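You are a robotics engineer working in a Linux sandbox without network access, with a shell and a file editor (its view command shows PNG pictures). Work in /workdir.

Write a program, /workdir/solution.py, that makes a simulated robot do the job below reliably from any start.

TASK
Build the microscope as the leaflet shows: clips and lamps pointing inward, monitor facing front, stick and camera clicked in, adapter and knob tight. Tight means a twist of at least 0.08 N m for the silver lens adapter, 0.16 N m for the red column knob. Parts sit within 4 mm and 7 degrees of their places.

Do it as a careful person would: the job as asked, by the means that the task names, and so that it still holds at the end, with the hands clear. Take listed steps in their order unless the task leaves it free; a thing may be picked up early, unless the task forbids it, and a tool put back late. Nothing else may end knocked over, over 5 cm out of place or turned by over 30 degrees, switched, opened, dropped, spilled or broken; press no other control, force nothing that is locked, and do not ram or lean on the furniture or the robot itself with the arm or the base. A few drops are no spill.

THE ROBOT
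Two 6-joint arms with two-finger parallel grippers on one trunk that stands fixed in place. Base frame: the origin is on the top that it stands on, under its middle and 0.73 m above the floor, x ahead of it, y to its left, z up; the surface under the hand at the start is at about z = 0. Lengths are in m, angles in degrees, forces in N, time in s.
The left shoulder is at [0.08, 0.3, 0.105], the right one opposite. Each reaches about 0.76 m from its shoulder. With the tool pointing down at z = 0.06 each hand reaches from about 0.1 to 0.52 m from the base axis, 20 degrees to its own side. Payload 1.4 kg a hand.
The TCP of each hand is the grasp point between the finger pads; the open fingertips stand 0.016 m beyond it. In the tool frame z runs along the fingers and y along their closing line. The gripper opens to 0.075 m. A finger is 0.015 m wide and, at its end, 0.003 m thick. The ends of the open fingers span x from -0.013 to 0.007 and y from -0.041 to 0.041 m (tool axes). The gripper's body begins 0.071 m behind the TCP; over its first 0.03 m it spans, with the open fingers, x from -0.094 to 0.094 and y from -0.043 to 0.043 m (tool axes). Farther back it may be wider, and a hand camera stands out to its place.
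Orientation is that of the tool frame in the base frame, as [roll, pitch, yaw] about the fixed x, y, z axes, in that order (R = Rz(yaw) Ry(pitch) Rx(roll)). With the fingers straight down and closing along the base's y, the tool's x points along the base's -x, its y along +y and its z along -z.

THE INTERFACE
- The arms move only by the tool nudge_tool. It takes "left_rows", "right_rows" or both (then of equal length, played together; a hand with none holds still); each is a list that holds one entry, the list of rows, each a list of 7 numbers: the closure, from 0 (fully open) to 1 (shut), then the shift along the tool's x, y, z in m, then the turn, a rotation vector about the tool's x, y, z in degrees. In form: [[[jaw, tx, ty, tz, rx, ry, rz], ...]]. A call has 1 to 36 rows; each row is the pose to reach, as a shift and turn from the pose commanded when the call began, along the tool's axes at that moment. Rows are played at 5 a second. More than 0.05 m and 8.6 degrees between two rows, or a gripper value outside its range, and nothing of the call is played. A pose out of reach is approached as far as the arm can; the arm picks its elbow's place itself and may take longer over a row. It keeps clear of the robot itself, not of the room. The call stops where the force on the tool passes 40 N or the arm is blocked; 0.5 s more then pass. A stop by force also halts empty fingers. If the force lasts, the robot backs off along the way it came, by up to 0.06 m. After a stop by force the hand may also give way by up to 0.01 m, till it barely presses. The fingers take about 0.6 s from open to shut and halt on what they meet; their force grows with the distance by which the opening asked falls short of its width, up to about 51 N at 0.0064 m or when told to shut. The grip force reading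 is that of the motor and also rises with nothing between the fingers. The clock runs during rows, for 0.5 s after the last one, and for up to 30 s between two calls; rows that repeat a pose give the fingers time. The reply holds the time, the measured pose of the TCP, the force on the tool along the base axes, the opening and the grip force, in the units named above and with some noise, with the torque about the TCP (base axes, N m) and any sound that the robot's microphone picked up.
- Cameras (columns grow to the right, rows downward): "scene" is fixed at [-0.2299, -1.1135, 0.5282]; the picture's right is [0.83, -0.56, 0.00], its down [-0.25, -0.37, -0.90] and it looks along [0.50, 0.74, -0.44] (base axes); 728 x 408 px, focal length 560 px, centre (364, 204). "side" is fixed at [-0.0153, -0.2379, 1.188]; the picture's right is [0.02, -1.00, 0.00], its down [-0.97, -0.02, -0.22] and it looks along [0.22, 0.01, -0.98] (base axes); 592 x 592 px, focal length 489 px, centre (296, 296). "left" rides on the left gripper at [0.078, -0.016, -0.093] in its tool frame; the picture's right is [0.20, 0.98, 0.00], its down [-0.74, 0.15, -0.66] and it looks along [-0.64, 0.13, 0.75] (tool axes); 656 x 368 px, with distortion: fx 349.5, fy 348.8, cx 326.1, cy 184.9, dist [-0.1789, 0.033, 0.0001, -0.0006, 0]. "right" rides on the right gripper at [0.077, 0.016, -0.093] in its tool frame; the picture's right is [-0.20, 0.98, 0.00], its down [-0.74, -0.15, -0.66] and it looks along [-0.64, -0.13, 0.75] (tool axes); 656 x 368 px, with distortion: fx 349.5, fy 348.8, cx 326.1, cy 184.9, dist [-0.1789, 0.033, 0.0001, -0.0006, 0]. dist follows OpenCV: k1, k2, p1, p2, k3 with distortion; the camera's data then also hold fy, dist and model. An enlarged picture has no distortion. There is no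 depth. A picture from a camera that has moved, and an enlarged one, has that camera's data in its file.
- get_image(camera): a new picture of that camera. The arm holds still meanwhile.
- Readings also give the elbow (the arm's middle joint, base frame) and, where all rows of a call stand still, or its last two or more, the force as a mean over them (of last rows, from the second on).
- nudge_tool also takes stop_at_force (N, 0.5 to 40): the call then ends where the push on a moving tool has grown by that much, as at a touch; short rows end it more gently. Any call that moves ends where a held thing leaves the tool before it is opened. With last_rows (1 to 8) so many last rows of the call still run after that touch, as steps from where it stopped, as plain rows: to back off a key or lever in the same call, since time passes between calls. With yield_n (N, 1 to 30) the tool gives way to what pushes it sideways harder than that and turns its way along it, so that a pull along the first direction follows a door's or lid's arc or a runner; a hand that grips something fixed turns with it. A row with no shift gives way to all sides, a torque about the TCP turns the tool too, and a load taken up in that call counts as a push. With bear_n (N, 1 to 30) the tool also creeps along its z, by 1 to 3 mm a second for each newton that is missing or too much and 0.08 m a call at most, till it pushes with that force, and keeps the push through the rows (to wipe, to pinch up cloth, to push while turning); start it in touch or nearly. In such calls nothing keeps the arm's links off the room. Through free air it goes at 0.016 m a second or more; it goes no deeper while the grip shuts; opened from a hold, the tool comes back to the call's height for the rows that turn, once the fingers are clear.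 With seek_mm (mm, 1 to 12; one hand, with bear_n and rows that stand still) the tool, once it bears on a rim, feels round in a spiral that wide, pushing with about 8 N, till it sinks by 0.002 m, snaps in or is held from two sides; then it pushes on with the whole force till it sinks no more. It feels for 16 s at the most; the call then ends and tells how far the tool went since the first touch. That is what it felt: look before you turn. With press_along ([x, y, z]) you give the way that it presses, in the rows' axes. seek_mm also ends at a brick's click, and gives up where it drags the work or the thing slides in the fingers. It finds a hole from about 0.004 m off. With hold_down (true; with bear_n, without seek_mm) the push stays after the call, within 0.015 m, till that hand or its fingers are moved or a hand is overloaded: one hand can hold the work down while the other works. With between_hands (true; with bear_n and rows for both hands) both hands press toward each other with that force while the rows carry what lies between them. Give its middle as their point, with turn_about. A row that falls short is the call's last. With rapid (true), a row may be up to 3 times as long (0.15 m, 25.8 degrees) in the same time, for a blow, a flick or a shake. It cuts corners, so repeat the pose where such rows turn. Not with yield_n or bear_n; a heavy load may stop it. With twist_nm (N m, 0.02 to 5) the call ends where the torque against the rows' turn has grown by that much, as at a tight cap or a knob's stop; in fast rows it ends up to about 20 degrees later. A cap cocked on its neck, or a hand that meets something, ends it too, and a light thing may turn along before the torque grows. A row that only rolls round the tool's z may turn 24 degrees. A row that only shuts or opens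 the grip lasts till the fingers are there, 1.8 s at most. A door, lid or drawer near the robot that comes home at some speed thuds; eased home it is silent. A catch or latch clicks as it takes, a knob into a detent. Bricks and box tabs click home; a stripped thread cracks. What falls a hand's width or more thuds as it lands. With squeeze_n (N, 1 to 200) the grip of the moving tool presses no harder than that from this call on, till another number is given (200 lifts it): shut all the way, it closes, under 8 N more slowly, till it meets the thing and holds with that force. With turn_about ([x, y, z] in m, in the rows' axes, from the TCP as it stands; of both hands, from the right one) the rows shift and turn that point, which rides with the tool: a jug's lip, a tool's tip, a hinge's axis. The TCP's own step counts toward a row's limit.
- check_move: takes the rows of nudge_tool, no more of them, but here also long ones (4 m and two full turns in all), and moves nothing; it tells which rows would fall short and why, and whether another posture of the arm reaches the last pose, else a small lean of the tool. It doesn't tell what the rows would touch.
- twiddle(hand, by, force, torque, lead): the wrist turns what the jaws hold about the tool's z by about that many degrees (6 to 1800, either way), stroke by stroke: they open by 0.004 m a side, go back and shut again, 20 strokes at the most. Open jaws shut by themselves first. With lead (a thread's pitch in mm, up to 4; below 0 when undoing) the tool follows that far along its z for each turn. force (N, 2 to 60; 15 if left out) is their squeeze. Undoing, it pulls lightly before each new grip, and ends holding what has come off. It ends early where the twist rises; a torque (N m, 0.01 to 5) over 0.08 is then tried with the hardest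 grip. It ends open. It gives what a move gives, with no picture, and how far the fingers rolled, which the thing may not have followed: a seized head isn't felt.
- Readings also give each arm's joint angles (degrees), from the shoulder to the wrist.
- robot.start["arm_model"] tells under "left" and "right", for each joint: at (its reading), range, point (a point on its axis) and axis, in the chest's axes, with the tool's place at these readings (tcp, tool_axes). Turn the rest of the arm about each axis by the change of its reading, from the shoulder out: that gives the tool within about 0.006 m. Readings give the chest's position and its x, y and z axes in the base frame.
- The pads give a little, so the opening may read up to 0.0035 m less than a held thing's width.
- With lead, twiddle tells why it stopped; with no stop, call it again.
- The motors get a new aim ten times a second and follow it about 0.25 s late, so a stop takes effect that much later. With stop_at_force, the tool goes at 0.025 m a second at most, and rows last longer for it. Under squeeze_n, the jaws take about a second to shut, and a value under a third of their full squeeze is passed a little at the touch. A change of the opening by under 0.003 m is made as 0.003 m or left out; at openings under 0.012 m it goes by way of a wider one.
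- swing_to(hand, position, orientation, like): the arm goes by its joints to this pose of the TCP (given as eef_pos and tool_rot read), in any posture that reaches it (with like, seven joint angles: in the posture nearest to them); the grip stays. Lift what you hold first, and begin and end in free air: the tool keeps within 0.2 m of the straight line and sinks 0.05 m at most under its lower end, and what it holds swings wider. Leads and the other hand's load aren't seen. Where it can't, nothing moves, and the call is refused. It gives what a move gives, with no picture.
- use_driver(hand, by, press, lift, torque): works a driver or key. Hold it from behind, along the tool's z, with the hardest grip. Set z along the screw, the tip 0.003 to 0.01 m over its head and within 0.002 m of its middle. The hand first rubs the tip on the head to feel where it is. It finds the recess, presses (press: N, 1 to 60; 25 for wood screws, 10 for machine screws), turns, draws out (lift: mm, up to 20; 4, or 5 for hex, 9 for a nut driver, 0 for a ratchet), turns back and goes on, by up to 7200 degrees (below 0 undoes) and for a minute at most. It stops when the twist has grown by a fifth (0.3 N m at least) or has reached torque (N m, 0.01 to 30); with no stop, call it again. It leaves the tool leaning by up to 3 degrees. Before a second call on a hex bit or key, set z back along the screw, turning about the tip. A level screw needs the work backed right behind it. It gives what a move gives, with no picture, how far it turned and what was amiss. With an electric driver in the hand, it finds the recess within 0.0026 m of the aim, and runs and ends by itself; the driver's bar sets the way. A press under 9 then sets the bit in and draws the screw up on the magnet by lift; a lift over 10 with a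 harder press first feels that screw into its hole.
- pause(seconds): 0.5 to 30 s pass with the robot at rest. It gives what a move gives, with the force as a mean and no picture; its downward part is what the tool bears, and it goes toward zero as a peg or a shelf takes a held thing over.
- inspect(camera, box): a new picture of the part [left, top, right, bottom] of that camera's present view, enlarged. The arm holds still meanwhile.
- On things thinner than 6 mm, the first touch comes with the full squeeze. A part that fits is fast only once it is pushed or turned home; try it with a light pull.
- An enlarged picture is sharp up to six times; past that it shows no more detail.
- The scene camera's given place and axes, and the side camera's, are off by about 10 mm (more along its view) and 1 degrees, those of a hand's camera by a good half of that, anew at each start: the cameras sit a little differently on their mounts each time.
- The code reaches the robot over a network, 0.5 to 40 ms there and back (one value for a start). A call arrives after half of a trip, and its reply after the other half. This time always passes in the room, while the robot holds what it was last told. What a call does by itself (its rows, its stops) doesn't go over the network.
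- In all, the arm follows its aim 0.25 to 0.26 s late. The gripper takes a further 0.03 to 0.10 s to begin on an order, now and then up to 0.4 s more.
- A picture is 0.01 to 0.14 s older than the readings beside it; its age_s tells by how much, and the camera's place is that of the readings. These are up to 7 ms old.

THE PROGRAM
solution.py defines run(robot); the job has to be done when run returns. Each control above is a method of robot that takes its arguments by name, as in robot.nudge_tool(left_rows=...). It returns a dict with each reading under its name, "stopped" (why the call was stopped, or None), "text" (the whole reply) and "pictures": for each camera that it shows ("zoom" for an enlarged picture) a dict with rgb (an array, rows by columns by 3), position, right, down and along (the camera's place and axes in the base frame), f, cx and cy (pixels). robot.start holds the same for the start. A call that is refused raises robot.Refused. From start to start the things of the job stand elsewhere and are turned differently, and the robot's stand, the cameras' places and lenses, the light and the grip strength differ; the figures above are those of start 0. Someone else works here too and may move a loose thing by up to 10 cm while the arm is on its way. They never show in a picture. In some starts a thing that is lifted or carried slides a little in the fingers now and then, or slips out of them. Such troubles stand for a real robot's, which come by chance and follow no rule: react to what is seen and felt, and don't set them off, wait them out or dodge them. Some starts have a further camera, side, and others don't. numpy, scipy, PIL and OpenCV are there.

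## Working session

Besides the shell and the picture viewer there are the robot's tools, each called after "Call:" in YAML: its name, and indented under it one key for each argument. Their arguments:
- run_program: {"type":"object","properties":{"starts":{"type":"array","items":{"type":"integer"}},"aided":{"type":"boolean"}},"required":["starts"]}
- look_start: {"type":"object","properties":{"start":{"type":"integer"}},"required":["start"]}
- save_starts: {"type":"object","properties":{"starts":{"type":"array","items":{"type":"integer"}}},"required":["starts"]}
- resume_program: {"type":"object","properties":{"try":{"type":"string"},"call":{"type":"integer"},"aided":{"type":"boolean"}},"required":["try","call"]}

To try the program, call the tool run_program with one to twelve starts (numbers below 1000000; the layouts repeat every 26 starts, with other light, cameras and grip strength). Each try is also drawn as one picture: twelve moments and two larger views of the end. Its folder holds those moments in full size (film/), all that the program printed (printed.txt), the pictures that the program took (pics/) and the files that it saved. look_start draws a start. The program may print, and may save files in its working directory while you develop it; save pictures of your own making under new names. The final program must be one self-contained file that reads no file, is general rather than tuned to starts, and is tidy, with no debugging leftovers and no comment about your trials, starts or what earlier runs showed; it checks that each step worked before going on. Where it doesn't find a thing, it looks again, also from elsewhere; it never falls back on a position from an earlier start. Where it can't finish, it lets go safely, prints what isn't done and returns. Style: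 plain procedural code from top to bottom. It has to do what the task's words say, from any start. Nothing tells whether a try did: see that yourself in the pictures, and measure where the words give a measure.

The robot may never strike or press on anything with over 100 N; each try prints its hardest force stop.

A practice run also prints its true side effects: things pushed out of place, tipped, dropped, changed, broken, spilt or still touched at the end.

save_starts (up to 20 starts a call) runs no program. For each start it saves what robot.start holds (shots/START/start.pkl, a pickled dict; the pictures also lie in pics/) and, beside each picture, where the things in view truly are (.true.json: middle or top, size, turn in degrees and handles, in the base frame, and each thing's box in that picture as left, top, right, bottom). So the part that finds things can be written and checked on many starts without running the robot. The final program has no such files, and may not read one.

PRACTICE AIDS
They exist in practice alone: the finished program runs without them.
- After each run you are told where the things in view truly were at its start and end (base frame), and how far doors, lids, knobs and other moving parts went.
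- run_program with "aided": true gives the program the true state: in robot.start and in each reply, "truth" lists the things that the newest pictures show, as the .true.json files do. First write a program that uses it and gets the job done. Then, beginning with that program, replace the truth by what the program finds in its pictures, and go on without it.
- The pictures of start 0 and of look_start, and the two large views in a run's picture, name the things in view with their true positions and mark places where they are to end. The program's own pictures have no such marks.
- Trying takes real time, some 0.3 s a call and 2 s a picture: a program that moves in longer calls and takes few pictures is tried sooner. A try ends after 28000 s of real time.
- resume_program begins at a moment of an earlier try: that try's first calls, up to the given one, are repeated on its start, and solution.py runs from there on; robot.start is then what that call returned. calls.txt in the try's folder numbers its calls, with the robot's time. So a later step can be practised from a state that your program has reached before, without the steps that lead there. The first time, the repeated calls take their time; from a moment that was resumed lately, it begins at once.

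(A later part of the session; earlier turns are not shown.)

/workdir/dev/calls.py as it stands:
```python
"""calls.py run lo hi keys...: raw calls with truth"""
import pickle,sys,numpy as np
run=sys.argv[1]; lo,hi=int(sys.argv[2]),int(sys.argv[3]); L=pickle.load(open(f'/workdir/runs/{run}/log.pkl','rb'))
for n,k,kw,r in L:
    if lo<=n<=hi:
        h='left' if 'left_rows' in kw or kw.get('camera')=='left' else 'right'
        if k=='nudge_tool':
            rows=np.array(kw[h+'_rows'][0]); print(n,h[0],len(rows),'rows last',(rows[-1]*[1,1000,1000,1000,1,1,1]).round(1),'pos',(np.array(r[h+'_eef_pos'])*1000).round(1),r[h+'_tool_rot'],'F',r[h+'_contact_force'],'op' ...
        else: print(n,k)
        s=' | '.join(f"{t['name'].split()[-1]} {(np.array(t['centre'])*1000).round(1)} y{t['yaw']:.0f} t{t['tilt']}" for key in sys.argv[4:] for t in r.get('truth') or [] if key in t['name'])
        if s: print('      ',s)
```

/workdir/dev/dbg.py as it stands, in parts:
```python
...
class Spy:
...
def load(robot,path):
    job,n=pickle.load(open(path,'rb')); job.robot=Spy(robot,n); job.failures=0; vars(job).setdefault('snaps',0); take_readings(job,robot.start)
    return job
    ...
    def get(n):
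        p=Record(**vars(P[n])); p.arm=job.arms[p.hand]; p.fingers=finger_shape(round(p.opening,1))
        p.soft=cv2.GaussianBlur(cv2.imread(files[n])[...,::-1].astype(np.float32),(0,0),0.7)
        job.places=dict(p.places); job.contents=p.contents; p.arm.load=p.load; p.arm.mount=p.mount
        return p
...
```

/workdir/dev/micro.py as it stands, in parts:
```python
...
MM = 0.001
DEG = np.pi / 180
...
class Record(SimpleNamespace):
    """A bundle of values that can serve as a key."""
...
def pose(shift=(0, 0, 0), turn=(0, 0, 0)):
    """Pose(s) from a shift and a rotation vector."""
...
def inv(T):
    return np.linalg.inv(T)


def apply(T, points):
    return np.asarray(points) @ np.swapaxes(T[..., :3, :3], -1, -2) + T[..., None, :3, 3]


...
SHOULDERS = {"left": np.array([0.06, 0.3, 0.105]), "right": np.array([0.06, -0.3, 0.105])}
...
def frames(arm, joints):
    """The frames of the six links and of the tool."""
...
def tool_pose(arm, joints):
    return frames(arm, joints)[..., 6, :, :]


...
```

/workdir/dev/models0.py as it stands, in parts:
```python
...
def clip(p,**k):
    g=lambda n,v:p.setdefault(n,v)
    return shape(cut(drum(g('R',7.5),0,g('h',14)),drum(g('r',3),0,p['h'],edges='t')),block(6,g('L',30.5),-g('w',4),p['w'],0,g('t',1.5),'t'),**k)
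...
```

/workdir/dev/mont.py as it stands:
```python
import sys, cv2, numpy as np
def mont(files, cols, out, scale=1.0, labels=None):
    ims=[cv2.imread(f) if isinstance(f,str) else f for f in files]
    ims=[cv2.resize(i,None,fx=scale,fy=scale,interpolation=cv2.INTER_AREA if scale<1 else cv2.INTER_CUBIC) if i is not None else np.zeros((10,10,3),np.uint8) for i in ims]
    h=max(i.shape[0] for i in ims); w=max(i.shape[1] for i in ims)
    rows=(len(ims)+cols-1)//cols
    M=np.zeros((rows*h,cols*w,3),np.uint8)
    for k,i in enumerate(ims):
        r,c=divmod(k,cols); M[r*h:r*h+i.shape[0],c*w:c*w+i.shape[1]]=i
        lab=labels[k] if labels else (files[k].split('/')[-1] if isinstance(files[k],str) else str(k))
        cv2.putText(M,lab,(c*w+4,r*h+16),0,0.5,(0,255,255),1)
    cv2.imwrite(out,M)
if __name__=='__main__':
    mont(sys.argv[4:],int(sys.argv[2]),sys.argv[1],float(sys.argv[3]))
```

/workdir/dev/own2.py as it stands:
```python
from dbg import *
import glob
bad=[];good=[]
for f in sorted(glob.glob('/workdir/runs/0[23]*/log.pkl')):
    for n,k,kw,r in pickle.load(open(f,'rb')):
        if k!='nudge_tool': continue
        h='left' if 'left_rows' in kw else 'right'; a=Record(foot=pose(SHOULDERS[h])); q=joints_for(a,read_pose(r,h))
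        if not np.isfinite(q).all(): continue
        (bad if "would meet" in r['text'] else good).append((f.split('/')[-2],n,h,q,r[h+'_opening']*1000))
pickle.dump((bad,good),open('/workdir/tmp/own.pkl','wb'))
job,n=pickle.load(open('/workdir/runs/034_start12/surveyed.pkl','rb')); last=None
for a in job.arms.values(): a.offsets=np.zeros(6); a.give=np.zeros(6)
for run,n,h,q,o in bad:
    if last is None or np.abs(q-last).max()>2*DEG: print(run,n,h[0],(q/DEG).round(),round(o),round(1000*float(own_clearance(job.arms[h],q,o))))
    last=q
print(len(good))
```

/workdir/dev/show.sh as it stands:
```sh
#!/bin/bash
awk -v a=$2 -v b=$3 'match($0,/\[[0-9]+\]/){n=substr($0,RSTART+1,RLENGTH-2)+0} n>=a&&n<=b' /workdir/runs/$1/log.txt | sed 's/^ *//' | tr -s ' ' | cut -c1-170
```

```bash
cd /workdir; cat src/20_shapes.py src/60_sight.py
```

```text
# ---------------------------------------------------------------------------------------------------
# Shapes: convex solids with the edges that show in a picture (t: top, b: bottom, s: sides)
# ---------------------------------------------------------------------------------------------------

def solid(corners, lines=(), rings=(), flanks=(), colour=None, bounds=None):
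    return Record(corners=corners, lines=list(lines), rings=list(rings), flanks=list(flanks),
                  colour=colour, bounds=bounds, holes=[])


def block(x0, x1, y0, y1, z0, z1, colour=None, edges="tbs", frame=np.eye(4)):
    outline = ((x0, y0), (x1, y0), (x1, y1), (x0, y1))
    c = apply(frame, MM * np.array([(x, y, z) for z in (z0, z1) for x, y in outline]))
    pairs = {"b": [(i, (i + 1) % 4) for i in range(4)], "t": [(4 + i, 4 + (i + 1) % 4) for i in range(4)],
             "s": [(i, i + 4) for i in range(4)]}
    middle = frame @ at((x0 + x1) / 2, (y0 + y1) / 2, (z0 + z1) / 2)
    half = MM * np.abs([x1 - x0, y1 - y0, z1 - z0]) / 2
    return solid(c, [(c[i], c[j]) for e in edges for i, j in pairs[e]], colour=colour, bounds=(inv(middle), half))


def drum(radius, z0, z1, colour=None, edges="tbs", frame=np.eye(4), top=None):
    ends = MM * np.array([(radius, z0), (top or radius, z1)])
    angles = np.arange(16) * np.pi / 8
    c = apply(frame, [(r * np.cos(a), r * np.sin(a), z) for r, z in ends for a in angles])
    rings = [(frame @ pose(z * UP), r) for e, (r, z) in zip("bt", ends) if e in edges]
    half = np.array([ends[:, 0].max(), MM * abs(z1 - z0) / 2])
    return solid(c, (), rings, [(frame, ends)] if "s" in edges else [], colour, (inv(frame @ at(z=(z0 + z1) / 2)), half))


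def rounded(x, y, height, radius, colour):
    """A block with rounded edges, which show only in its outline."""
    body = block(-x, x, -y, y, 0, height, colour)
    core = block(radius - x, x - radius, radius - y, y - radius, radius, height - radius)
    ways = np.array([way for way in product((0, 1), repeat=3) if any(way)])
    ways = MM * radius * ways / np.linalg.norm(ways, axis=1, keepdims=True)
    body.corners = np.vstack([c + ways * np.sign(c - core.corners.mean(0)) for c in core.corners])
    body.lines = []
    for a, b in core.lines:
        frame = pose(a, Rotation.align_vectors([b - a], [UP])[0].as_rotvec())
        body.flanks += drum(radius, 0, np.linalg.norm(b - a) / MM, edges="s", frame=frame).flanks
    return body


def cut(body, *holes):
    body.holes = list(holes)
    return body


def faces(corners):
    planes = ConvexHull(corners).equations
    return planes[np.unique(planes.round(5), axis=0, return_index=True)[1]]


def shape(*solids, lines=(), step=1.5 * MM):
    """Joins solids, and samples their edges and their coloured insides."""
    every = [b for s in solids for b in [s] + s.holes]
    points, ways = [np.zeros((0, 3))], [np.zeros((0, 3))]
    for a, b in [line for s in every for line in s.lines] + [MM * np.array(line) for line in lines]:
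        n = int(np.clip(np.linalg.norm(b - a) / step, 3, 50))
        points.append(np.linspace(a, b, n + 2)[1:-1])
        ways.append(np.tile((b - a) / np.linalg.norm(b - a), (n, 1)))
    for frame, radius in [ring for s in every for ring in s.rings]:
        a = np.linspace(0, 2 * np.pi, max(20, int(2 * np.pi * radius / step)), endpoint=False)
        points.append(apply(frame, radius * np.c_[np.cos(a), np.sin(a), 0 * a]))
        ways.append(np.c_[-np.sin(a), np.cos(a), 0 * a] @ frame[:3, :3].T)
    for s in every:
        s.planes = faces(s.corners)
    corners = np.vstack([s.corners for s in solids])
    coloured, inside, colours = [s for s in solids if s.colour], [np.zeros((0, 3))], []
    areas = np.array([ConvexHull(s.corners).area for s in coloured])
    for s, area in zip(coloured, areas):
        cloud = np.random.default_rng(0).uniform(s.corners.min(0), s.corners.max(0), (600, 3))
        within = [(cloud @ b.planes[:, :3].T + b.planes[:, 3]).max(1) < 0 for b in [s] + s.holes]
        inside.append(cloud[within[0] & ~np.any(within[1:], 0)][:int(60 * area / areas.sum())])
        colours += [s.colour] * len(inside[-1])
    return Record(solids=solids, points=np.vstack(points), ways=np.vstack(ways), corners=corners, step=step,
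                  flanks=[f for s in solids for f in s.flanks], inside=np.vstack(inside), colours=np.array(colours),
                  visible=bool(colours))


def distances(points, solids):
    """Signed distance of points from solids whose holes count as filled."""
    nearest = np.full(len(points), np.inf)
    for s in solids:
        frame, half = s.bounds
        p = np.abs(apply(frame, points))
        q = (p if len(half) == 3 else np.c_[np.hypot(p[:, 0], p[:, 1]), p[:, 2]]) - half
        nearest = np.minimum(nearest, np.linalg.norm(np.maximum(q, 0), axis=1) + np.minimum(q.max(1), 0))
    return nearest


# ---------------------------------------------------------------------------------------------------
# Fitting shapes to pictures. Here poses and points are in the camera's frame.
# ---------------------------------------------------------------------------------------------------

def project(pic, points):
    return points[..., :2] / np.maximum(points[..., 2:], 1e-3) * pic.f + pic.centre


def ray_span(planes, eye, rays, grow):
    """Where each ray enters and leaves a convex solid."""
    slope = rays @ planes[:, :3].T
    t = (grow - planes[:, 3] - planes[:, :3] @ eye) / np.where(np.abs(slope) < 1e-12, 1e-12, slope)
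    return np.where(slope <= -1e-12, t, 0).max(1), np.where(slope > -1e-12, t, 1).min(1)


def hidden(points, things):
    """Which points lie behind any of the things, each a shape, its pose and a margin."""
    out = np.zeros(len(points), bool)
    for S, T, grow in things:
        eye, rays = inv(T)[:3, 3], points @ T[:3, :3]
        for s in S.solids:
            enter, leave = ray_span(s.planes, eye, rays, grow)
            hit = leave > enter
            for hole in s.holes if hit.any() else ():
                first, last = ray_span(hole.planes, eye, rays, 0.2 * MM)
                hit &= (first > enter) | (last < leave)
            out |= hit
    return out


def behind(points, balls):
    """Which points lie behind any of the balls (x, y, z, radius)."""
    shares = np.clip(points @ balls[:, :3].T / (points ** 2).sum(1, keepdims=True), 0, 1)
    return (np.linalg.norm(shares[..., None] * points[:, None] - balls[:, :3], axis=-1) < balls[:, 3]).any(1)


def outline(S, eye):
    """A shape's edge points and their directions, with the flanks of its drums as seen from the eye."""
    points, ways = [S.points], [S.ways]
    for frame, ((r0, z0), (r1, z1)) in S.flanks:
        x, y, z = apply(inv(frame), [eye])[0]
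        ratio = (r0 + (r1 - r0) * (z - z0) / (z1 - z0)) / np.hypot(x, y)
        for angle in np.arctan2(y, x) + np.arccos(ratio) * np.array([1, -1]) if abs(ratio) < 1 else ():
            a, b = apply(frame, [(r * np.cos(angle), r * np.sin(angle), h) for r, h in ((r0, z0), (r1, z1))])
            n = max(3, int(abs(z1 - z0) / S.step))
            points.append(np.linspace(a, b, n + 2)[1:-1])
            ways.append(np.tile((b - a) / np.linalg.norm(b - a), (n, 1)))
    return np.vstack(points), np.vstack(ways)


def in_frame(pic, points, border=4):
    pixels = project(pic, points)
    return (points[..., 2] > 0.01) & (pixels > border).all(-1) & (pixels < pic.size - 1 - border).all(-1)


def visible_edges(pic, S, T, others):
    """The edge points that should show, in the shape's frame, and their normals in the picture."""
    points, ways = outline(S, inv(T)[:3, 3])
    C, D = apply(T, points), ways @ T[:3, :3].T
    along = D[:, :2] - C[:, :2] * D[:, 2:] / np.maximum(C[:, 2:], 1e-3)
    length = np.linalg.norm(along, axis=1)
    keep = np.flatnonzero(in_frame(pic, C) & (length > 0.15))
    keep = keep[~hidden(C[keep], [(S, T, -0.15 * MM), *others]) & ~behind(C[keep], pic.other_arm)]
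    return points[keep], np.c_[-along[keep, 1], along[keep, 0]] / length[keep, None]


def nearest_edges(pic, pixels, normals, reach):
    """For each point the distance along its normal to the likeliest edge, and that edge's strength."""
    steps = np.arange(-reach - 2, reach + 3)
    line = pixels[:, None] + steps[:, None] * normals[:, None]
    grids = [(line + k * normals[:, None, ::-1] * [1, -1]).astype(np.float32) for k in range(-2, 3)]
    colour = np.mean([cv2.remap(pic.soft, g, None, cv2.INTER_LINEAR, borderMode=cv2.BORDER_REPLICATE) for g in grids], 0)
    slope = np.sqrt(((colour[:, 2:] - colour[:, :-2]) ** 2).mean(2))
    a, b, c = slope[:, :-2], slope[:, 1:-1], slope[:, 2:]
    offsets = steps[2:-2] + np.clip(0.5 * (a - c) / np.minimum(a - 2 * b + c, -1e-6), -0.5, 0.5)
    contrast = b / (2 + 0.05 * colour[:, 2:-2].mean(2))
    strength = np.where((b >= a) & (b > c) & (contrast > 0.6), contrast ** 2 / (contrast ** 2 + 4), 0)
    best = np.arange(len(pixels)), (strength * np.exp(-2 * (offsets / reach) ** 2)).argmax(1)
    return offsets[best], strength[best]


def edge_slopes(pic, T, points, normals):
    """How far each edge moves in the picture for a small change of the pose."""
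    C = apply(T, points)
    g = np.c_[normals, -(normals * C[:, :2]).sum(1) / C[:, 2]] * pic.f / C[:, 2:] @ T[:3, :3]
    return np.c_[g, np.cross(points, g)]


def refine(pic, S, T, guess, cover, others, reaches=(8, 5, 3, 2)):
    """Pulls a pose onto the nearest edges. Gives the pose, the share of edges met and the information gained."""
    prior = inv(cover)
    for reach in reaches:
        points, normals = visible_edges(pic, S, T, others)
        if len(points) < 12:
            return T, 0.0, np.zeros((6, 6))
        pixels = project(pic, apply(T, points))
        offsets, strength = nearest_edges(pic, pixels, normals, reach)
        for scale in reach * np.array([0.5, 0.25, 0.25]):
            error = offsets + ((pixels - project(pic, apply(T, points))) * normals).sum(1)
            weight = strength / (1 + (error / scale) ** 2) ** 2 / reach ** 2
            J = edge_slopes(pic, T, points, normals)
            info = J.T @ (J * weight[:, None])
            T = T @ from_vector(np.linalg.solve(info + prior, J.T @ (weight * error) - prior @ to_vector(inv(guess) @ T)))
    return T, float(np.mean(strength * np.exp(-0.5 * error ** 2))), info


@lru_cache(12)
def edge_maps(pic, width):
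    """For each of 12 directions, how strong an edge (0 to 255) lies within that many pixels."""
    if width:
        box = np.ones((width + 1, width + 1))
        return np.array([cv2.blur(cv2.dilate(m, box), box.shape) for m in edge_maps(pic, 0)])
    gx, gy = (cv2.Sobel(pic.soft, -1, dx, 1 - dx, scale=0.25) for dx in (1, 0))
    xx, xy, yy = (cv2.blur(m.mean(2), (3, 3)) for m in (gx * gx, gx * gy, gy * gy))
    power = (xx + yy) / (2 + 0.05 * pic.soft.mean(2)) ** 2
    ways = [(float(np.cos(a)), float(np.sin(a))) for a in np.arange(12) * np.pi / 12]
    shares = np.array([(xx * c * c + 2 * xy * c * s + yy * s * s) / (xx + yy + 1e-6) for c, s in ways])
    return np.clip(255 * shares ** 6 * power / (power + 4), 0, 255).astype(np.uint8)


@lru_cache(32)
def colour_map(pic, colour):
    """How well each pixel suits a colour, judged against the table's. Anything but table earns half marks."""
    ratio = np.log((pic.soft + 4) / (pic.table + 4)).astype(np.float32)
    light, red, blue = ratio.mean(2), ratio[..., 0] - ratio[..., 1], ratio[..., 2] - ratio[..., 1]
    table = np.hypot(red, blue) < 0.07
    light -= np.median(light[table]) if table.mean() > 0.05 else 0
    thing = np.maximum((red + blue - 0.14 + 0.13 * np.maximum(-0.55 - light, 0)) / 0.035, (np.abs(red - blue) - 0.3) / 0.06)
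    grey = [thing, (0.5 - red) / 0.1, (0.45 - np.abs(blue - red)) / 0.1]
    tests = {"any": [thing], "grey": grey, "dark": [thing, (-0.3 - light) / 0.15], "pale": grey + [(light + 0.45) / 0.15],
             "blue": [(blue - red - 0.45) / 0.12], "red": [(red - 0.75) / 0.12, (blue + 0.15) / 0.1],
             "wood": [(red - 0.35) / 0.07, (-0.1 - blue) / 0.07]}[colour]
    return 0.5 + 0.25 * (np.tanh(thing / 2) + np.tanh(np.min(tests, 0) / 2))


def sample(pic, image, points, *layer):
    x, y = np.moveaxis(np.clip(project(pic, points) + 0.5, 0, pic.size - 1).astype(int), -1, 0)
    return image[(*layer, y, x)]


def colour_match(pic, S, poses):
    """The share of a shape's inside that is seen in its colour, at each pose."""
    total = sum(sample(pic, colour_map(pic, c), apply(poses, S.inside[S.colours == c])).sum(-1) for c in set(S.colours))
    return total / max(1, len(S.inside))


def fit(pic, S, guess, cover, others, rng):
    """Searches the poses that the covariance allows, narrowing down on the best, and refines those."""
    points, normals = visible_edges(pic, S, guess, others)
    if len(points) < 12:
        return guess, 0.0, np.zeros((6, 6))
    some = rng.permutation(len(points))[:160]
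    points, normals = points[some], normals[some]
    ways = np.round(np.arctan2(normals[:, 1], normals[:, 0]) * 12 / np.pi).astype(int) % 12
    root, best = np.linalg.cholesky(cover), np.zeros((1, 6))
    for width, scale, count, keep in ((8, 1.2, 2500, 60), (4, 0.3, 1500, 30), (2, 0.1, 1000, 200)):
        tried = best[rng.integers(len(best), size=count)] + scale * rng.normal(size=(count, 6))
        tried[0] = 0
        poses = guess @ from_vector(tried @ root.T)
        merit = sample(pic, edge_maps(pic, width), apply(poses, points), ways).mean(1) / 255
        merit = merit + 0.25 * colour_match(pic, S, poses) - 0.002 * (tried ** 2).sum(1)
        best = tried[np.argsort(-merit)[:keep]]
    results = []
    while len(best) and len(results) < 3:
        results.append(refine(pic, S, guess @ from_vector(root @ best[0]), guess, cover, others))
        best = best[np.linalg.norm(best - best[0], axis=1) > 1]
    return max(results, key=lambda r: r[1] + 0.25 * colour_match(pic, S, r[0]))
```

```bash
cd /workdir/dev; python3 own2.py 2>&1 | tail -60; python3 - <<'E'
import pickle,glob,re,collections
c=collections.Counter()
for f in sorted(glob.glob('/workdir/runs/03*/log.pkl')):
    for n,k,kw,r in pickle.load(open(f,'rb')):
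        for l in r.get('text','').split('\n'):
            if 'would meet' in l or 'out of reach' in l: c[re.sub(r'[-\d.]+','#',l)[:260]]+=1
for k,v in c.most_common(12): print(v,k)
E
```

```text
028_start1 260 l [-17. -29.  59. -72. -10. -16.] 8 65
028_start1 264 l [-16. -29.  58. -71. -14. -13.] 8 59
028_start1 346 l [-16. -28.  59. -72. -11. -16.] 8 67
028_start1 672 l [-16. -28.  60. -71.  -9. -14.] 8 55
028_start1 703 l [-17. -28.  62. -75. -10. -14.] 8 58
028_start1 767 l [-20. -33.  69. -82. -13. -14.] 8 55
028_start4 218 r [ 17. -38.  68. -78.  14.  16.] 8 52
028_start4 241 r [ 15. -38.  68. -78.  12.  15.] 8 53
028_start4 365 r [-11. -61.  67. -65.  -8.  -1.] 63 8
028_start5 20 l [-82.  25. -16. -48. -37.  66.] 0 141
031_start1 260 l [-18. -33.  66. -78. -11. -13.] 8 53
032_start44 377 r [ 53. -46.  64. -43.  35.  53.] 54 25
032_start44 379 r [ 46. -43.  68. -55.  31.  46.] 54 45
032_start44 399 r [ 52. -46.  65. -45.  35.  52.] 53 30
032_start44 403 r [ 48. -44.  67. -51.  32.  47.] 53 39
032_start44 421 r [ 52. -46.  64. -44.  35.  52.] 53 28
032_start44 423 r [ 47. -44.  68. -54.  31.  46.] 53 43
032_start44 445 r [ 51. -46.  65. -46.  34.  51.] 53 31
032_start44 448 r [ 49. -44.  67. -51.  33.  48.] 53 38
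032_start6 35 l [-80.  41. -49. -34. -20.  75.] 0 118
032_start6 219 r [  2. -36.  57. -46. -14. -36.] 13 -1
032_start6 801 l [-80.  34. -42. -44. -27.  97.] 52 157
032_start7 18 l [-81.  47. -53. -31. -20. 100.] 0 100
032_start7 22 l [-81.  28. -40. -25.  -6.  -8.] 0 116
034_start12 36 l [ -70.   34.  -52.  -30.   -5. -110.] 0 182
034_start12 717 r [-93. -25.  62. -19. -44.  67.] 22 19
034_start12 1219 r [-107.  -14.   59.  -15.  -46.   59.] 24 20
034_start12 1224 r [-97. -21.  62. -16. -44.  61.] 21 14
034_start12 1256 r [-102.  -22.   52.   -3.  -39.   61.] 22 18
034_start12 1258 r [-96. -27.  57. -11. -41.  72.] 22 24
034_start12 1268 r [-85. -39.  53. -11. -35.  82.] 22 24
034_start13 592 r [-62. -41.  62. -28. -25. 104.] 25 36
034_start17 479 l [-75.  22. -46. -36.   8. -94.] 0 231
15381
50 right hand out of reach, approached as far as the arm can: row # (row #: the arm would meet the robot's body; short by # m and # degrees)
8 left hand out of reach, approached as far as the arm can: row # (row #: the arm would meet the other arm; short by # m and # degrees)
7 left hand out of reach, approached as far as the arm can: row # (row #: the arm would meet the robot's body; short by # m and # degrees)
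1 right hand out of reach, approached as far as the arm can: row # (row #: the arm can't take that pose from this posture; short by # m and # degrees)
```

```bash
cd /workdir/dev; for i in 1 2 3 4 5 6 7 8; do echo "--- o$i"; head -c 1800 o$i.py; done; ls -la ../tmp/*.pkl
```

```text
--- o1
from v import *
import pickle,json
from mont import mont
def ortho(pic,xs,ys,z=0):
    P=np.stack([*np.meshgrid(xs,ys,indexing='ij'),np.full((len(xs),len(ys)),z)],-1)
    u=project(pic,apply(inv(cam_pose(pic)),P)).astype(np.float32)
    return cv2.remap(pic['rgb'][...,::-1],u[...,0],u[...,1],cv2.INTER_LINEAR)
ims=[]
for s in (0,1,3,5,10,11,18,19,20,21,22,23):
    d=pickle.load(open(f'/workdir/shots/{s}/start.pkl','rb'))
    xs=np.arange(0.8,-0.05,-0.0025); ys=np.arange(0.7,-0.85,-0.0025); im=ortho(d['pictures']['side'],xs,ys)
    for x in np.arange(0,0.8,0.1):
        for y in np.arange(-0.8,0.7,0.1): cv2.circle(im,(int((0.7-y)/0.0025),int((0.8-x)/0.0025)),1,(0,0,255),-1)
    ims.append(im)
mont(ims,3,'/workdir/tmp/a.png',labels=[str(s) for s in (0,1,3,5,10,11,18,19,20,21,22,23)])
--- o2
from dbg import *
log,W=pickle.load(open('/workdir/runs/008_start18/fit.pkl','rb'))
rng=np.random.default_rng(0); ok=[];t=time.time()
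for l in log:
    if l['name']!='cal': continue
    z=l['pic']; pic=SimpleNamespace(soft=cv2.GaussianBlur(z['rgb'].astype(np.float32),(0,0),0.7),f=z['f'],centre=np.array([z['cx'],z['cy']])-0.5,size=np.array([656,373]),maps={},table=np.array([110,140,120.]))
    G=inv(picture_pose(z))@W
    T,sc,H=fit(pic,SHAPES['base'],G,spread(14,3,inv(G)),[],rng)
    ok.append((round(sc,2),round(l['sc'],2),round(np.linalg.norm((inv(T)@l['T'])[:3,3])*1000,1)))
print(np.array(ok).T,(time.time()-t)/len(ok))
--- o3
from fake import *
job=begin(Spy(Fake(0)))
for arm in job.arms.values(): rise(arm)
arm=job.arms['right']; make_room(arm)
rng=np.random.default_rng(0)
Q=rng.uniform(LOWEST+5*DEG,HIGHEST-5*DEG,(60000,6)); Q[:,0]=0; Q=Q[swing_is_safe(arm,Q)]
C=camera_pose(arm,Q); d=C[:,:3,:3]@[0,-np.sin(14*DEG),np.cos(14*DEG)]; el=np.degrees(np.arcsin(-d[:,2])); z=C[:,2,3]; tz=tool_pose(arm,Q)[:,2,3]
G=C[:,:3,3]-d*(z/d[:,2])[:,None]; r=np.linalg.norm(G[:,:2]-SHOULDERS['right'][:2],axis=1)
for e in (40,50,60,70,80):
    k=(el>e)&(el<e+10)&(tz>0.13)&(r<0.5); print(e,k.sum(),'cam z',np.percentile(z[k],[50,90,99]),'tcp z',np.percentile(tz[k],[50,90,99]),'r',np.percentile(r[k],[5,50,95]))
--- o4
from dbg import *
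job,P=revive(sys.argv[1]); ims=[]
for p in P[-16:]:
    im=p.soft[...,::-1].astype(np.uint8).copy(); c=np.zeros_like(p.soft)+[0,90,0]
    for k,col in dict(dark=(0,0,0),pale=(255,255,255),blue=(255,0,0),red=(0,0,255),wood=(0,160,255)).items():
        w=colour_map(p,k)[...,None]; c=c*(1-w)+w*np.array(col)
    c=np.where(open_view(p)[...,None]>0,c,c*0.5+[100,0,100]).astype(np.uint8); ims+=[im,c]
mont(ims[::4]+ims[1::4],4,'/workdir/tmp/a.png',0.6)
--- o5
from dbg import *
import json,glob
for run in sys.argv[1:]:
    job,P=revive(run); job.taken=[]; t=time.time(); n=pickle.load(open(f'/workdir/runs/{run}/calibrated.pkl','rb'))[1]
    pics=[p for p in P if p.n>n][:16]; s=int(run.split('start')[1])%26; truth=[]
    for f in glob.glob(f'/workdir/shots/{s}/pics/*.true.json'):
        T=json.load(open(f)); truth+=T if isinstance(T,list) else T['things']
    truth=all_truth(P)+truth
    for name in LOOSE: job.places.pop(name,None)
    for name in LOOSE:
        ok=spot(job,pics,name,job.places['base'][:2,3]+(0.04,-0.06),(0.28,0.5))
        print(f'{name:13s}',ok,versus(truth,name,job.places[name]) if ok else '',np.array(job.note).tolist())
        for k in CONTENTS.get(name,()) if ok else (): print('    ',k,versus(truth,k,job.places[k]))
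    print(time.time()-t)
--- o6
from dbg import *
import json,glob
run=sys.argv[1]
job,P=revive(run); job.fitted=[]; n=pickle.load(open(f'/workdir/runs/{run}/calibrated.pkl','rb'))[1]
pics=[p for p in P if p.n>n][:16]; s=int(run.split('start')[1])%26; truth=[]
for f in glob.glob(f'/workdir/shots/{s}/pics/*.true.json'):
    T=json.load(open(f)); truth+=T if isinstance(T,list) else T['things']
truth=all_truth(P)+truth
items={}
for k,(nm,dy,off) in TRUE.items():
    for i,t in enumerate({(round(t['centre'][0],2),round(t['centre'][1],2)):t for t in truth if t['name']==nm}.values()):
        items[k,i]=pose(t['centre'],(t['yaw']+dy)*DEG*UP)@at(*off)
ims=[]
for p in pics[:16]:
    ims.append(draw(p,[(shape_of(k[0]),inv(p.pose)@T,[],(0,255,255)) for k,T in items.items()],1,f'{p.n} {p.hand}'))
os.makedirs('/workdir/tmp',exist_ok=True)
for j in range(0,16,4):
    cv2.imwrite(f'/workdir/tmp/o6_{j}.jpg',np.vstack([np.hstack([cv2.resize(i,(800,450)) for i in ims[j+a:j+a+2]]) for a in (0,2)]))
print([i.shape for i in ims])
--- o7
from dbg import *
import json,glob
run=sys.argv[1]
job,P=revive(run); job.fitted=[]; n=pickle.load(open(f'/workdir/runs/{run}/calibrated.pkl','rb'))[1]
pics=[p for p in P if p.n>n][:16]
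S=shape_of('holder'); yaws=np.arange(-90,90,7.5)
g=likely_poses(pics,S,job.places['base'][:2,3]+(0.04,-0.06),(0.28,0.5),yaws)
for T,m_ in g[:6]: print(vec(T),m_)
T=at(317,-81,0,-1)
ims=[]
for p in pics[:8]:
    Tm,sc,_=measure(p,'holder',T,spread((3,3,2),(.7,.7,6))); print(p.n,sc,vec(Tm))
    ims.append(draw(p,[(S,inv(p.pose)@Tm,[],(0,255,255))],1,f'{p.n} {p.hand}'))
mont(ims,2,'/workdir/tmp/a.jpg',1.0)
--- o8
from c1 import *
for run in sys.argv[1:]:
    job,P=revive(run); n=pickle.load(open(f'/workdir/runs/{run}/calibrated.pkl','rb'))[1]; truth=truth_of(run,P); pics=[p for p in P if p.n>n][:16]
    for name in ('plate','camera','long sleeve','short sleeve','lens','adapter','knob','bracket','focus arm','clip','lamp'):
        W=true_pose(truth,name,np.eye(4)); S=shape_of(name); rows=[]
        for p in pics:
            pts=apply(inv(p.pose)@W,S.inside[S.colours==S.colours[0]])
            if np.mean(in_frame(p,pts)*sample(p,open_view(p),pts))<0.95: continue
            ratio=np.log((p.soft+4)/(p.table+4)); light,red,blue=ratio.mean(2),ratio[...,0]-ratio[...,1],ratio[...,2]-ratio[...,1]
            tb=np.hypot(red,blue)<0.07; light-=np.median(light[tb])
            rows.append([np.median(sample(p,x,pts)) for x in (light,red,blue,colour_map(p,'any'),colour_map(p,S.colours[0]))])
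        print(f'{name:13s}',len(rows),np.min(rows,0).round(2),np.median(rows,0).round(2),np.max(rows,0).round(2))
    print([np.percentile(colour_map(p,'any'),30).round(2) for p in pics])
-rw-r--r-- 1 agent agent    3962 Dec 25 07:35 ../tmp/baseT.pkl
-rw-r--r-- 1 agent agent     508 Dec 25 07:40 ../tmp/basep.pkl
-rw-r--r-- 1 agent agent 1534375 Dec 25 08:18 ../tmp/c1_011_start0.pkl
-rw-r--r-- 1 agent agent 1517287 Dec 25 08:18 ../tmp/c1_011_start18.pkl
-rw-r--r-- 1 agent agent    3087 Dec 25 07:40 ../tmp/calq.pkl
-rw-r--r-- 1 agent agent    1734 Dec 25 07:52 ../tmp/fing.pkl
-rw-r--r-- 1 agent agent 1679461 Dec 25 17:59 ../tmp/own.pkl
```

```bash
cd /workdir; grep -h "would meet the robot" runs/032_start44/log.txt runs/034_start12/log.txt runs/034_start13/log.txt | cut -c1-260; sh dev/show.sh 032_start44 368 382; python3 dev/calls.py 032_start44 374 380
```

```text
   [377]  right hand out of reach, approached as far as the arm can: row 4 (row 4: the arm would meet the robot's body; short by 0.007 m and 0.0 degrees)
   [379]  right hand out of reach, approached as far as the arm can: row 4 (row 4: the arm would meet the robot's body; short by 0.005 m and 0.0 degrees)
   [380]  right hand out of reach, approached as far as the arm can: row 1 (row 1: the arm would meet the robot's body; short by 0.009 m and 1.0 degrees)
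   [381]  right hand out of reach, approached as far as the arm can: row 1 (row 1: the arm would meet the robot's body; short by 0.007 m and 0.0 degrees)
   [382]  right hand out of reach, approached as far as the arm can: row 1 (row 1: the arm would meet the robot's body; short by 0.009 m and 1.0 degrees)
   [383]  right hand out of reach, approached as far as the arm can: row 1 (row 1: the arm would meet the robot's body; short by 0.01 m and 1.0 degrees)
   [384]  right hand out of reach, approached as far as the arm can: row 1 (row 1: the arm would meet the robot's body; short by 0.009 m and 1.0 degrees)
   [385]  right hand out of reach, approached as far as the arm can: row 1 (row 1: the arm would meet the robot's body; short by 0.008 m and 0.0 degrees)
   [399]  right hand out of reach, approached as far as the arm can: row 4 (row 4: the arm would meet the robot's body; short by 0.003 m and 0.0 degrees)
   [401]  right hand out of reach, approached as far as the arm can: row 1 (row 1: the arm would meet the robot's body; short by 0.012 m and 1.0 degrees)
   [402]  right hand out of reach, approached as far as the arm can: row 1 (row 1: the arm would meet the robot's body; short by 0.011 m and 1.0 degrees)
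   [403]  right hand out of reach, approached as far as the arm can: row 2 (row 2: the arm would meet the robot's body; short by 0.006 m and 0.0 degrees)
   [404]  right hand out of reach, approached as far as the arm can: row 1 (row 1: the arm would meet the robot's body; short by 0.005 m and 0.0 degrees)
   [405]  right hand out of reach, approached as far as the arm can: row 1 (row 1: the arm would meet the robot's body; short by 0.013 m and 2.0 degrees)
   [406]  right hand out of reach, approached as far as the arm can: row 1 (row 1: the arm would meet the robot's body; short by 0.012 m and 2.0 degrees)
   [407]  right hand out of reach, approached as far as the arm can: row 1 (row 1: the arm would meet the robot's body; short by 0.011 m and 2.0 degrees)
   [421]  right hand out of reach, approached as far as the arm can: row 4 (row 4: the arm would meet the robot's body; short by 0.004 m and 0.0 degrees)
   [423]  right hand out of reach, approached as far as the arm can: row 4 (row 4: the arm would meet the robot's body; short by 0.01 m and 0.0 degrees)
   [424]  right hand out of reach, approached as far as the arm can: row 1 (row 1: the arm would meet the robot's body; short by 0.012 m and 1.0 degrees)
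   [425]  right hand out of reach, approached as far as the arm can: row 1 (row 1: the arm would meet the robot's body; short by 0.014 m and 2.0 degrees)
   [426]  right hand out of reach, approached as far as the arm can: row 1 (row 1: the arm would meet the robot's body; short by 0.01 m and 1.0 degrees)
   [427]  right hand out of reach, approached as far as the arm can: row 1 (row 1: the arm would meet the robot's body; short by 0.01 m and 1.0 degrees)
   [428]  right hand out of reach, approached as far as the arm can: row 1 (row 1: the arm would meet the robot's body; short by 0.011 m and 1.0 degrees)
   [429]  right hand out of reach, approached as far as the arm can: row 1 (row 1: the arm would meet the robot's body; short by 0.01 m and 1.0 degrees)
   [445]  right hand out of reach, approached as far as the arm can: row 1 (row 1: the arm would meet the robot's body; short by 0.008 m and 0.0 degrees)
   [446]  right hand out of reach, approached as far as the arm can: row 1 (row 1: the arm would meet the robot's body; short by 0.008 m and 0.0 degrees)
   [447]  right hand out of reach, approached as far as the arm can: row 1 (row 1: the arm would meet the robot's body; short by 0.01 m and 1.0 degrees)
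   [448]  right hand out of reach, approached as far as the arm can: row 2 (row 2: the arm would meet the robot's body; short by 0.008 m and 0.0 degrees)
   [717]  right hand out of reach, approached as far as the arm can: row 5 (row 5: the arm would meet the robot's body; short by 0.005 m and 0.0 degrees)
   [719]  right hand out of reach, approached as far as the arm can: row 1 (row 1: the arm would meet the robot's body; short by 0.01 m and 1.0 degrees)
   [720]  right hand out of reach, approached as far as the arm can: row 1 (row 1: the arm would meet the robot's body; short by 0.008 m and 1.0 degrees)
   [721]  right hand out of reach, approached as far as the arm can: row 1 (row 1: the arm would meet the robot's body; short by 0.01 m and 1.0 degrees)
   [722]  right hand out of reach, approached as far as the arm can: row 1 (row 1: the arm would meet the robot's body; short by 0.009 m and 1.0 degrees)
   [723]  right hand out of reach, approached as far as the arm can: row 1 (row 1: the arm would meet the robot's body; short by 0.009 m and 1.0 degrees)
   [724]  right hand out of reach, approached as far as the arm can: row 1 (row 1: the arm would meet the robot's body; short by 0.01 m and 1.0 degrees)
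   [725]  right hand out of reach, approached as far as the arm can: row 1 (row 1: the arm would meet the robot's body; short by 0.01 m and 1.0 degrees)
   [1219]  right hand out of reach, approached as far as the arm can: row 12 (row 12: the arm would meet the robot's body; short by 0.003 m and 1.0 degrees)
   [1224]  right hand out of reach, approached as far as the arm can: row 4 (row 4: the arm would meet the robot's body; short by 0.007 m and 0.0 degrees)
   [1226]  right hand out of reach, approached as far as the arm can: row 1 (row 1: the arm would meet the robot's body; short by 0.01 m and 1.0 degrees)
   [1227]  right hand out of reach, approached as far as the arm can: row 1 (row 1: the arm would meet the robot's body; short by 0.011 m and 1.0 degrees)
   [1228]  right hand out of reach, approached as far as the arm can: row 1 (row 1: the arm would meet the robot's body; short by 0.012 m and 1.0 degrees)
   [1229]  right hand out of reach, approached as far as the arm can: row 1 (row 1: the arm would meet the robot's body; short by 0.011 m and 1.0 degrees)
   [1230]  right hand out of reach, approached as far as the arm can: row 1 (row 1: the arm would meet the robot's body; short by 0.01 m and 1.0 degrees)
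   [1231]  right hand out of reach, approached as far as the arm can: row 1 (row 1: the arm would meet the robot's body; short by 0.009 m and 1.0 degrees)
   [1232]  right hand out of reach, approached as far as the arm can: row 1 (row 1: the arm would meet the robot's body; short by 0.011 m and 1.0 degrees)
   [1256]  right hand out of reach, approached as far as the arm can: row 8 (row 8: the arm would meet the robot's body; short by 0.006 m and 4.0 degrees)
   [1258]  right hand out of reach, approached as far as the arm can: row 3 (row 3: the arm would meet the robot's body; short by 0.006 m and 0.0 degrees)
   [1268]  right hand out of reach, approached as far as the arm can: row 2 (row 2: the arm would meet the robot's body; short by 0.006 m and 0.0 degrees) stops so far: 1, the hardest at 42 N
   [592]  right hand out of reach, approached as far as the arm can: row 1 (row 1: the arm would meet the robot's body; short by 0.003 m and 1.0 degrees)
[370] l base 0.43 d=[ 0. 1. 0.5 -0. -0.1 0.1] 
[371] l long sleeve 0.87 d=[ 0.7 -0.5 0.2 0.1 0.5 1.1] err=[1.7 0.3 0.7] tilt=[ 0.5 -0.1] yaw=2.0
[371] on parent long sleeve [ 0.7 -0.5 0.2 0.1 0.5 1.1]
[371] GAP long sleeve 0.28 err=[ 1. -0.3 -0. ] tilt=[0. 0.] yaw=0.8
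===== focus arm 629.6 884
[371] saved before7
[371] PLAN focus arm 0.05 r+42
[376] r focus arm 0.53 d=[ 0.6 -0.7 -0.4 0. -0. 0.3] err=[0.9 0.5 0.2] tilt=[ 0. -0.1] yaw=0.3
[377] right hand out of reach, approached as far as the arm can: row 4 (row 4: the arm would meet the robot's body; short by 0.007 m and 0.0 degrees)
[378] r focus arm 0.57 d=[ 0.4 -1. 0.2 -0.1 0. -0.2] err=[ 1.1 -0.5 0.4] tilt=[ 0. -0.] yaw=0.0
[379] right hand out of reach, approached as far as the arm can: row 4 (row 4: the arm would meet the robot's body; short by 0.005 m and 0.0 degrees)
[380] right hand out of reach, approached as far as the arm can: row 1 (row 1: the arm would meet the robot's body; short by 0.009 m and 1.0 degrees)
[381] right hand out of reach, approached as far as the arm can: row 1 (row 1: the arm would meet the robot's body; short by 0.007 m and 0.0 degrees)
[382] right hand out of reach, approached as far as the arm can: row 1 (row 1: the arm would meet the robot's body; short by 0.009 m and 1.0 degrees)
374 r 3 rows last [0.3 0.  0.  0.  0.  0.  0. ] pos [ 177.1 -617.4  318.7] [178.4, 63.5, 108.2] F [0.4, 0.9, -2.4] op 0.0542   t 641.8
375 r 28 rows last [ 3.000e-01  3.922e+02  1.418e+02 -2.267e+02 -5.080e+01  2.050e+01
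 -3.690e+01] pos [ 185.6 -213.    72.2] [177.7, 41.5, 170.4] F [1.2, 1.0, 2.2] op 0.0542   t 648.0
376 inspect
377 r 4 rows last [ 0.3  1.8 -2.5 36.9  0.3  0.6 -1. ] pos [ 205.5 -217.2   49.7] [178.1, 41.7, 170.9] F [-1.1, 1.5, 1.9] op 0.0542   t 649.4
378 inspect
379 r 5 rows last [ 0.3 -2.2  4.6 41.2 -1.  -0.1  0.6] pos [ 225.5 -214.4   30.9] [176.8, 41.6, 170.4] F [-1.8, 0.5, 1.8] op 0.0542   t 650.9
380 r 2 rows last [ 0.3  3.7 -6.2 14.6  0.9  0.5 -0.8] pos [ 225.5 -214.5   30.8] [176.8, 41.6, 170.4] F [-2.2, 0.8, 2.5] op 0.0542   t 651.6
```

```bash
cd /workdir/dev; cat > own3.py <<'E'
from dbg import *
bad,good=pickle.load(open('/workdir/tmp/own.pkl','rb'))
def pts(h,q,o):
    a=Record(foot=pose(SHOULDERS[h])); T=tool_pose(a,q)
    g=MM*np.array([(86, 20 if h == "right" else -20, -105)] + [(x, side * (o / 2 + y), z) for side in (1, -1) for x, y, z, keep in ((3, 2, 7, 71), (-29, 11, -23, 93), (-6, 27, -49, 90))])
    return (apply(T,g)-SHOULDERS[h]*(1,1,0))*1000
last=None
for run,n,h,q,o in bad:
    if q[1]<0 and o>10 and (last is None or np.abs(q-last).max()>2*DEG): print(run,n,h[0],(q/DEG).round(),round(o),'cam',pts(h,q,o)[0].round(),'tip',pts(h,q,o)[1].round())
    last=q
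G=np.array([pts(h,q,o)[0] for run,n,h,q,o in good])
d=np.linalg.norm(G-np.clip(G[:,1:2],-102,102)*[0,1,0],axis=1)
for i in np.argsort(d)[:25]: print(good[i][:3],G[i].round(),d[i].round())
E
python3 own3.py
```

```text
028_start4 365 r [-11. -61.  67. -65.  -8.  -1.] 63 cam [89.  9. 89.] tip [228.  15. 105.]
032_start44 377 r [ 53. -46.  64. -43.  35.  53.] 54 cam [ 15. 120.  71.] tip [152. 111.  43.]
032_start44 379 r [ 46. -43.  68. -55.  31.  46.] 54 cam [ 35. 122.  53.] tip [172. 114.  25.]
032_start44 399 r [ 52. -46.  65. -45.  35.  52.] 53 cam [ 19. 121.  69.] tip [156. 113.  43.]
032_start44 403 r [ 48. -44.  67. -51.  32.  47.] 53 cam [ 28. 121.  60.] tip [165. 115.  32.]
032_start44 421 r [ 52. -46.  64. -44.  35.  52.] 53 cam [ 18. 121.  71.] tip [155. 112.  44.]
032_start44 423 r [ 47. -44.  68. -54.  31.  46.] 53 cam [ 33. 122.  55.] tip [169. 114.  28.]
032_start44 445 r [ 51. -46.  65. -46.  34.  51.] 53 cam [ 22. 121.  68.] tip [159. 112.  41.]
032_start44 448 r [ 49. -44.  67. -51.  33.  48.] 53 cam [ 28. 122.  59.] tip [164. 115.  32.]
032_start6 219 r [  2. -36.  57. -46. -14. -36.] 13 cam [ 70. -40. 102.] tip [175.  29.  42.]
034_start12 717 r [-93. -25.  62. -19. -44.  67.] 22 cam [ 128. -108.  226.] tip [151. -92.  89.]
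034_start12 1219 r [-107.  -14.   59.  -15.  -46.   59.] 24 cam [  90. -148.  231.] tip [ 127. -125.   98.]
034_start12 1224 r [-97. -21.  62. -16. -44.  61.] 21 cam [ 119. -112.  227.] tip [145. -88.  93.]
034_start12 1256 r [-102.  -22.   52.   -3.  -39.   61.] 22 cam [ 110. -128.  261.] tip [ 127. -103.  125.]
034_start12 1258 r [-96. -27.  57. -11. -41.  72.] 22 cam [ 126. -125.  242.] tip [141. -99. 106.]
034_start12 1268 r [-85. -39.  53. -11. -35.  82.] 22 cam [151. -94. 258.] tip [146. -90. 119.]
034_start13 592 r [-62. -41.  62. -28. -25. 104.] 25 cam [193. -76. 202.] tip [168. -80.  65.]
('032_start44', 452, 'right') [ 45. 119.  41.] 63.0
('032_start44', 450, 'right') [ 45. 119.  41.] 63.0
('032_start44', 451, 'right') [ 45. 119.  41.] 63.0
('032_start44', 449, 'right') [ 45. 121.  42.] 64.0
('034_start13', 374, 'right') [ -2. 161.  29.] 65.0
('034_start13', 375, 'right') [ -3. 161.  29.] 65.0
('032_start44', 387, 'right') [ 35. 122.  52.] 66.0
('032_start44', 431, 'right') [ 33. 121.  55.] 67.0
('032_start44', 409, 'right') [ 30. 121.  57.] 67.0
('032_start44', 443, 'right') [ 20. 121.  68.] 74.0
('034_start16', 371, 'right') [  50. -140.   40.] 75.0
('034_start16', 372, 'right') [  51. -139.   40.] 75.0
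('034_start16', 373, 'right') [  51. -140.   40.] 75.0
('034_start13', 370, 'right') [ 22. 170.  23.] 76.0
('034_start13', 371, 'right') [ 23. 171.  23.] 76.0
('034_start13', 369, 'right') [ 22. 171.  23.] 76.0
('032_start36', 1142, 'left') [  47. -157.   26.] 77.0
('032_start36', 1143, 'left') [  48. -158.   26.] 78.0
('034_start16', 369, 'right') [  29. -128.   68.] 78.0
('034_start13', 372, 'right') [ 25. 173.  21.] 78.0
('034_start13', 373, 'right') [ 25. 174.  22.] 79.0
('032_start36', 1139, 'left') [  19. -165.   44.] 79.0
('032_start36', 1141, 'left') [  47. -160.   27.] 79.0
('032_start36', 1137, 'left') [  -4. -155.   62.] 81.0
('032_start44', 388, 'right') [  6. 122.  79.] 82.0
```

```bash
cd /workdir/dev; cat > own4.py <<'E'
from dbg import *
bad,good=pickle.load(open('/workdir/tmp/own.pkl','rb'))
B=[b for b in bad if b[0] in('034_start12','034_start13') and b[1]>100]
B=[b for i,b in enumerate(B) if i==0 or np.abs(b[3]-B[i-1][3]).max()>2*DEG]
a=Record(foot=np.eye(4))
def mir(b): return b[3] if b[2]=='right' else b[3]*(-1,1,1,1,-1,-1)
qb=np.array([mir(b) for b in B]); qg=np.array([mir(b) for b in good if b[3][1]<0 and b[3][2]>30*DEG]); print(len(qb),len(qg))
Fb,Fg=frames(a,qb),frames(a,qg)
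def seg(p,a,b):
    a,b=np.array(a),np.array(b); t=np.clip((p-a)@(b-a)/((b-a)@(b-a)),0,1); return np.linalg.norm(p-a-t[...,None]*(b-a),axis=-1)
def D(F,link,P):
    c=apply(F[:,link],P)
    return dict(foot=seg(c,(0,0,-.085),(0,0,0)),plate=seg(c,(0,-.064,-.1),(0,.064,-.1)),upper=seg(apply(inv(F[:,1]),c),(0,0,0),(0,0,.264)),fore=seg(apply(inv(F[:,2]),c),(0.03,0,.06),(.2,0,.06)),sh=seg(apply(inv(F[:,0]),c),(0.02,-.03,0),(0.02,.03,0)))
res=[]
for link,P in ((6,np.array(list(product(range(-110,20,10),range(-50,51,10),range(-200,1,10))))*MM),(3,np.array(list(product(range(-40,90,10),range(-30,31,10),range(-100,31,10))))*MM),(4,np.array(list(product(range(-40,60,10),range(-30,31,10),range(-60,41,10))))*MM)):
    db,dg=D(Fb,link,P),D(Fg,link,P)
    for k in db:
        hi=db[k].max(0); lo=np.sort(dg[k],0)[3]; sc=hi-lo
        for i in np.argsort(sc)[:2]: res.append((round(sc[i]*1000,1),link,k,(P[i]*1000).round(),(db[k][:,i]*1000).round(),(np.sort(dg[k][:,i])[:6]*1000).round()))
for r in sorted(res,key=lambda r:r[0])[:14]: print(*r)
E
python3 own4.py
```

```text
7 2696
0.0 3 fore [ 0. 20.  0.] [49. 49. 49. 49. 49. 49. 49.] [49. 49. 49. 49. 49. 49.]
0.0 3 fore [  0. -30.   0.] [54. 54. 54. 54. 54. 54. 54.] [54. 54. 54. 54. 54. 54.]
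5.8 4 fore [20. 20. 40.] [79. 78. 78. 73. 76. 75. 78.] [52. 55. 72. 73. 74. 74.]
6.0 6 foot [-60. -30. -80.] [83. 91. 78. 91. 84. 90. 89.] [78. 81. 82. 85. 86. 86.]
6.4 4 fore [10. 20. 40.] [71. 70. 70. 65. 68. 67. 71.] [57. 59. 64. 65. 65. 65.]
6.5 6 foot [-80. -50. -70.] [61. 69. 56. 64. 57. 61. 65.] [56. 59. 61. 62. 62. 62.]
6.5 6 upper [-60. -20. -80.] [76. 83. 71. 83. 76. 84. 79.] [71. 73. 75. 77. 77. 78.]
6.6 6 upper [-70. -40. -80.] [55. 62. 51. 62. 54. 62. 57.] [50. 53. 54. 56. 57. 57.]
8.5 6 sh [-70. -40. -70.] [45. 52. 40. 53. 41. 52. 53.] [39. 44. 44. 45. 46. 46.]
9.1 6 sh [-60. -40. -70.] [44. 51. 38. 55. 44. 56. 55.] [38. 43. 45. 47. 47. 48.]
11.0 6 fore [ -40.  -10. -180.] [86. 85. 84. 76. 80. 78. 86.] [75. 75. 75. 75. 75. 75.]
11.8 6 plate [-110.   10.    0.] [81. 75. 75. 75. 71. 86. 79.] [68. 70. 73. 74. 76. 76.]
12.1 6 fore [ -30.  -10. -200.] [67. 66. 66. 57. 61. 58. 67.] [54. 54. 55. 55. 55. 55.]
12.1 4 foot [ 50.  10. -60.] [162. 170. 157. 171. 166. 175. 173.] [157. 158. 160. 163. 163. 165.]
```

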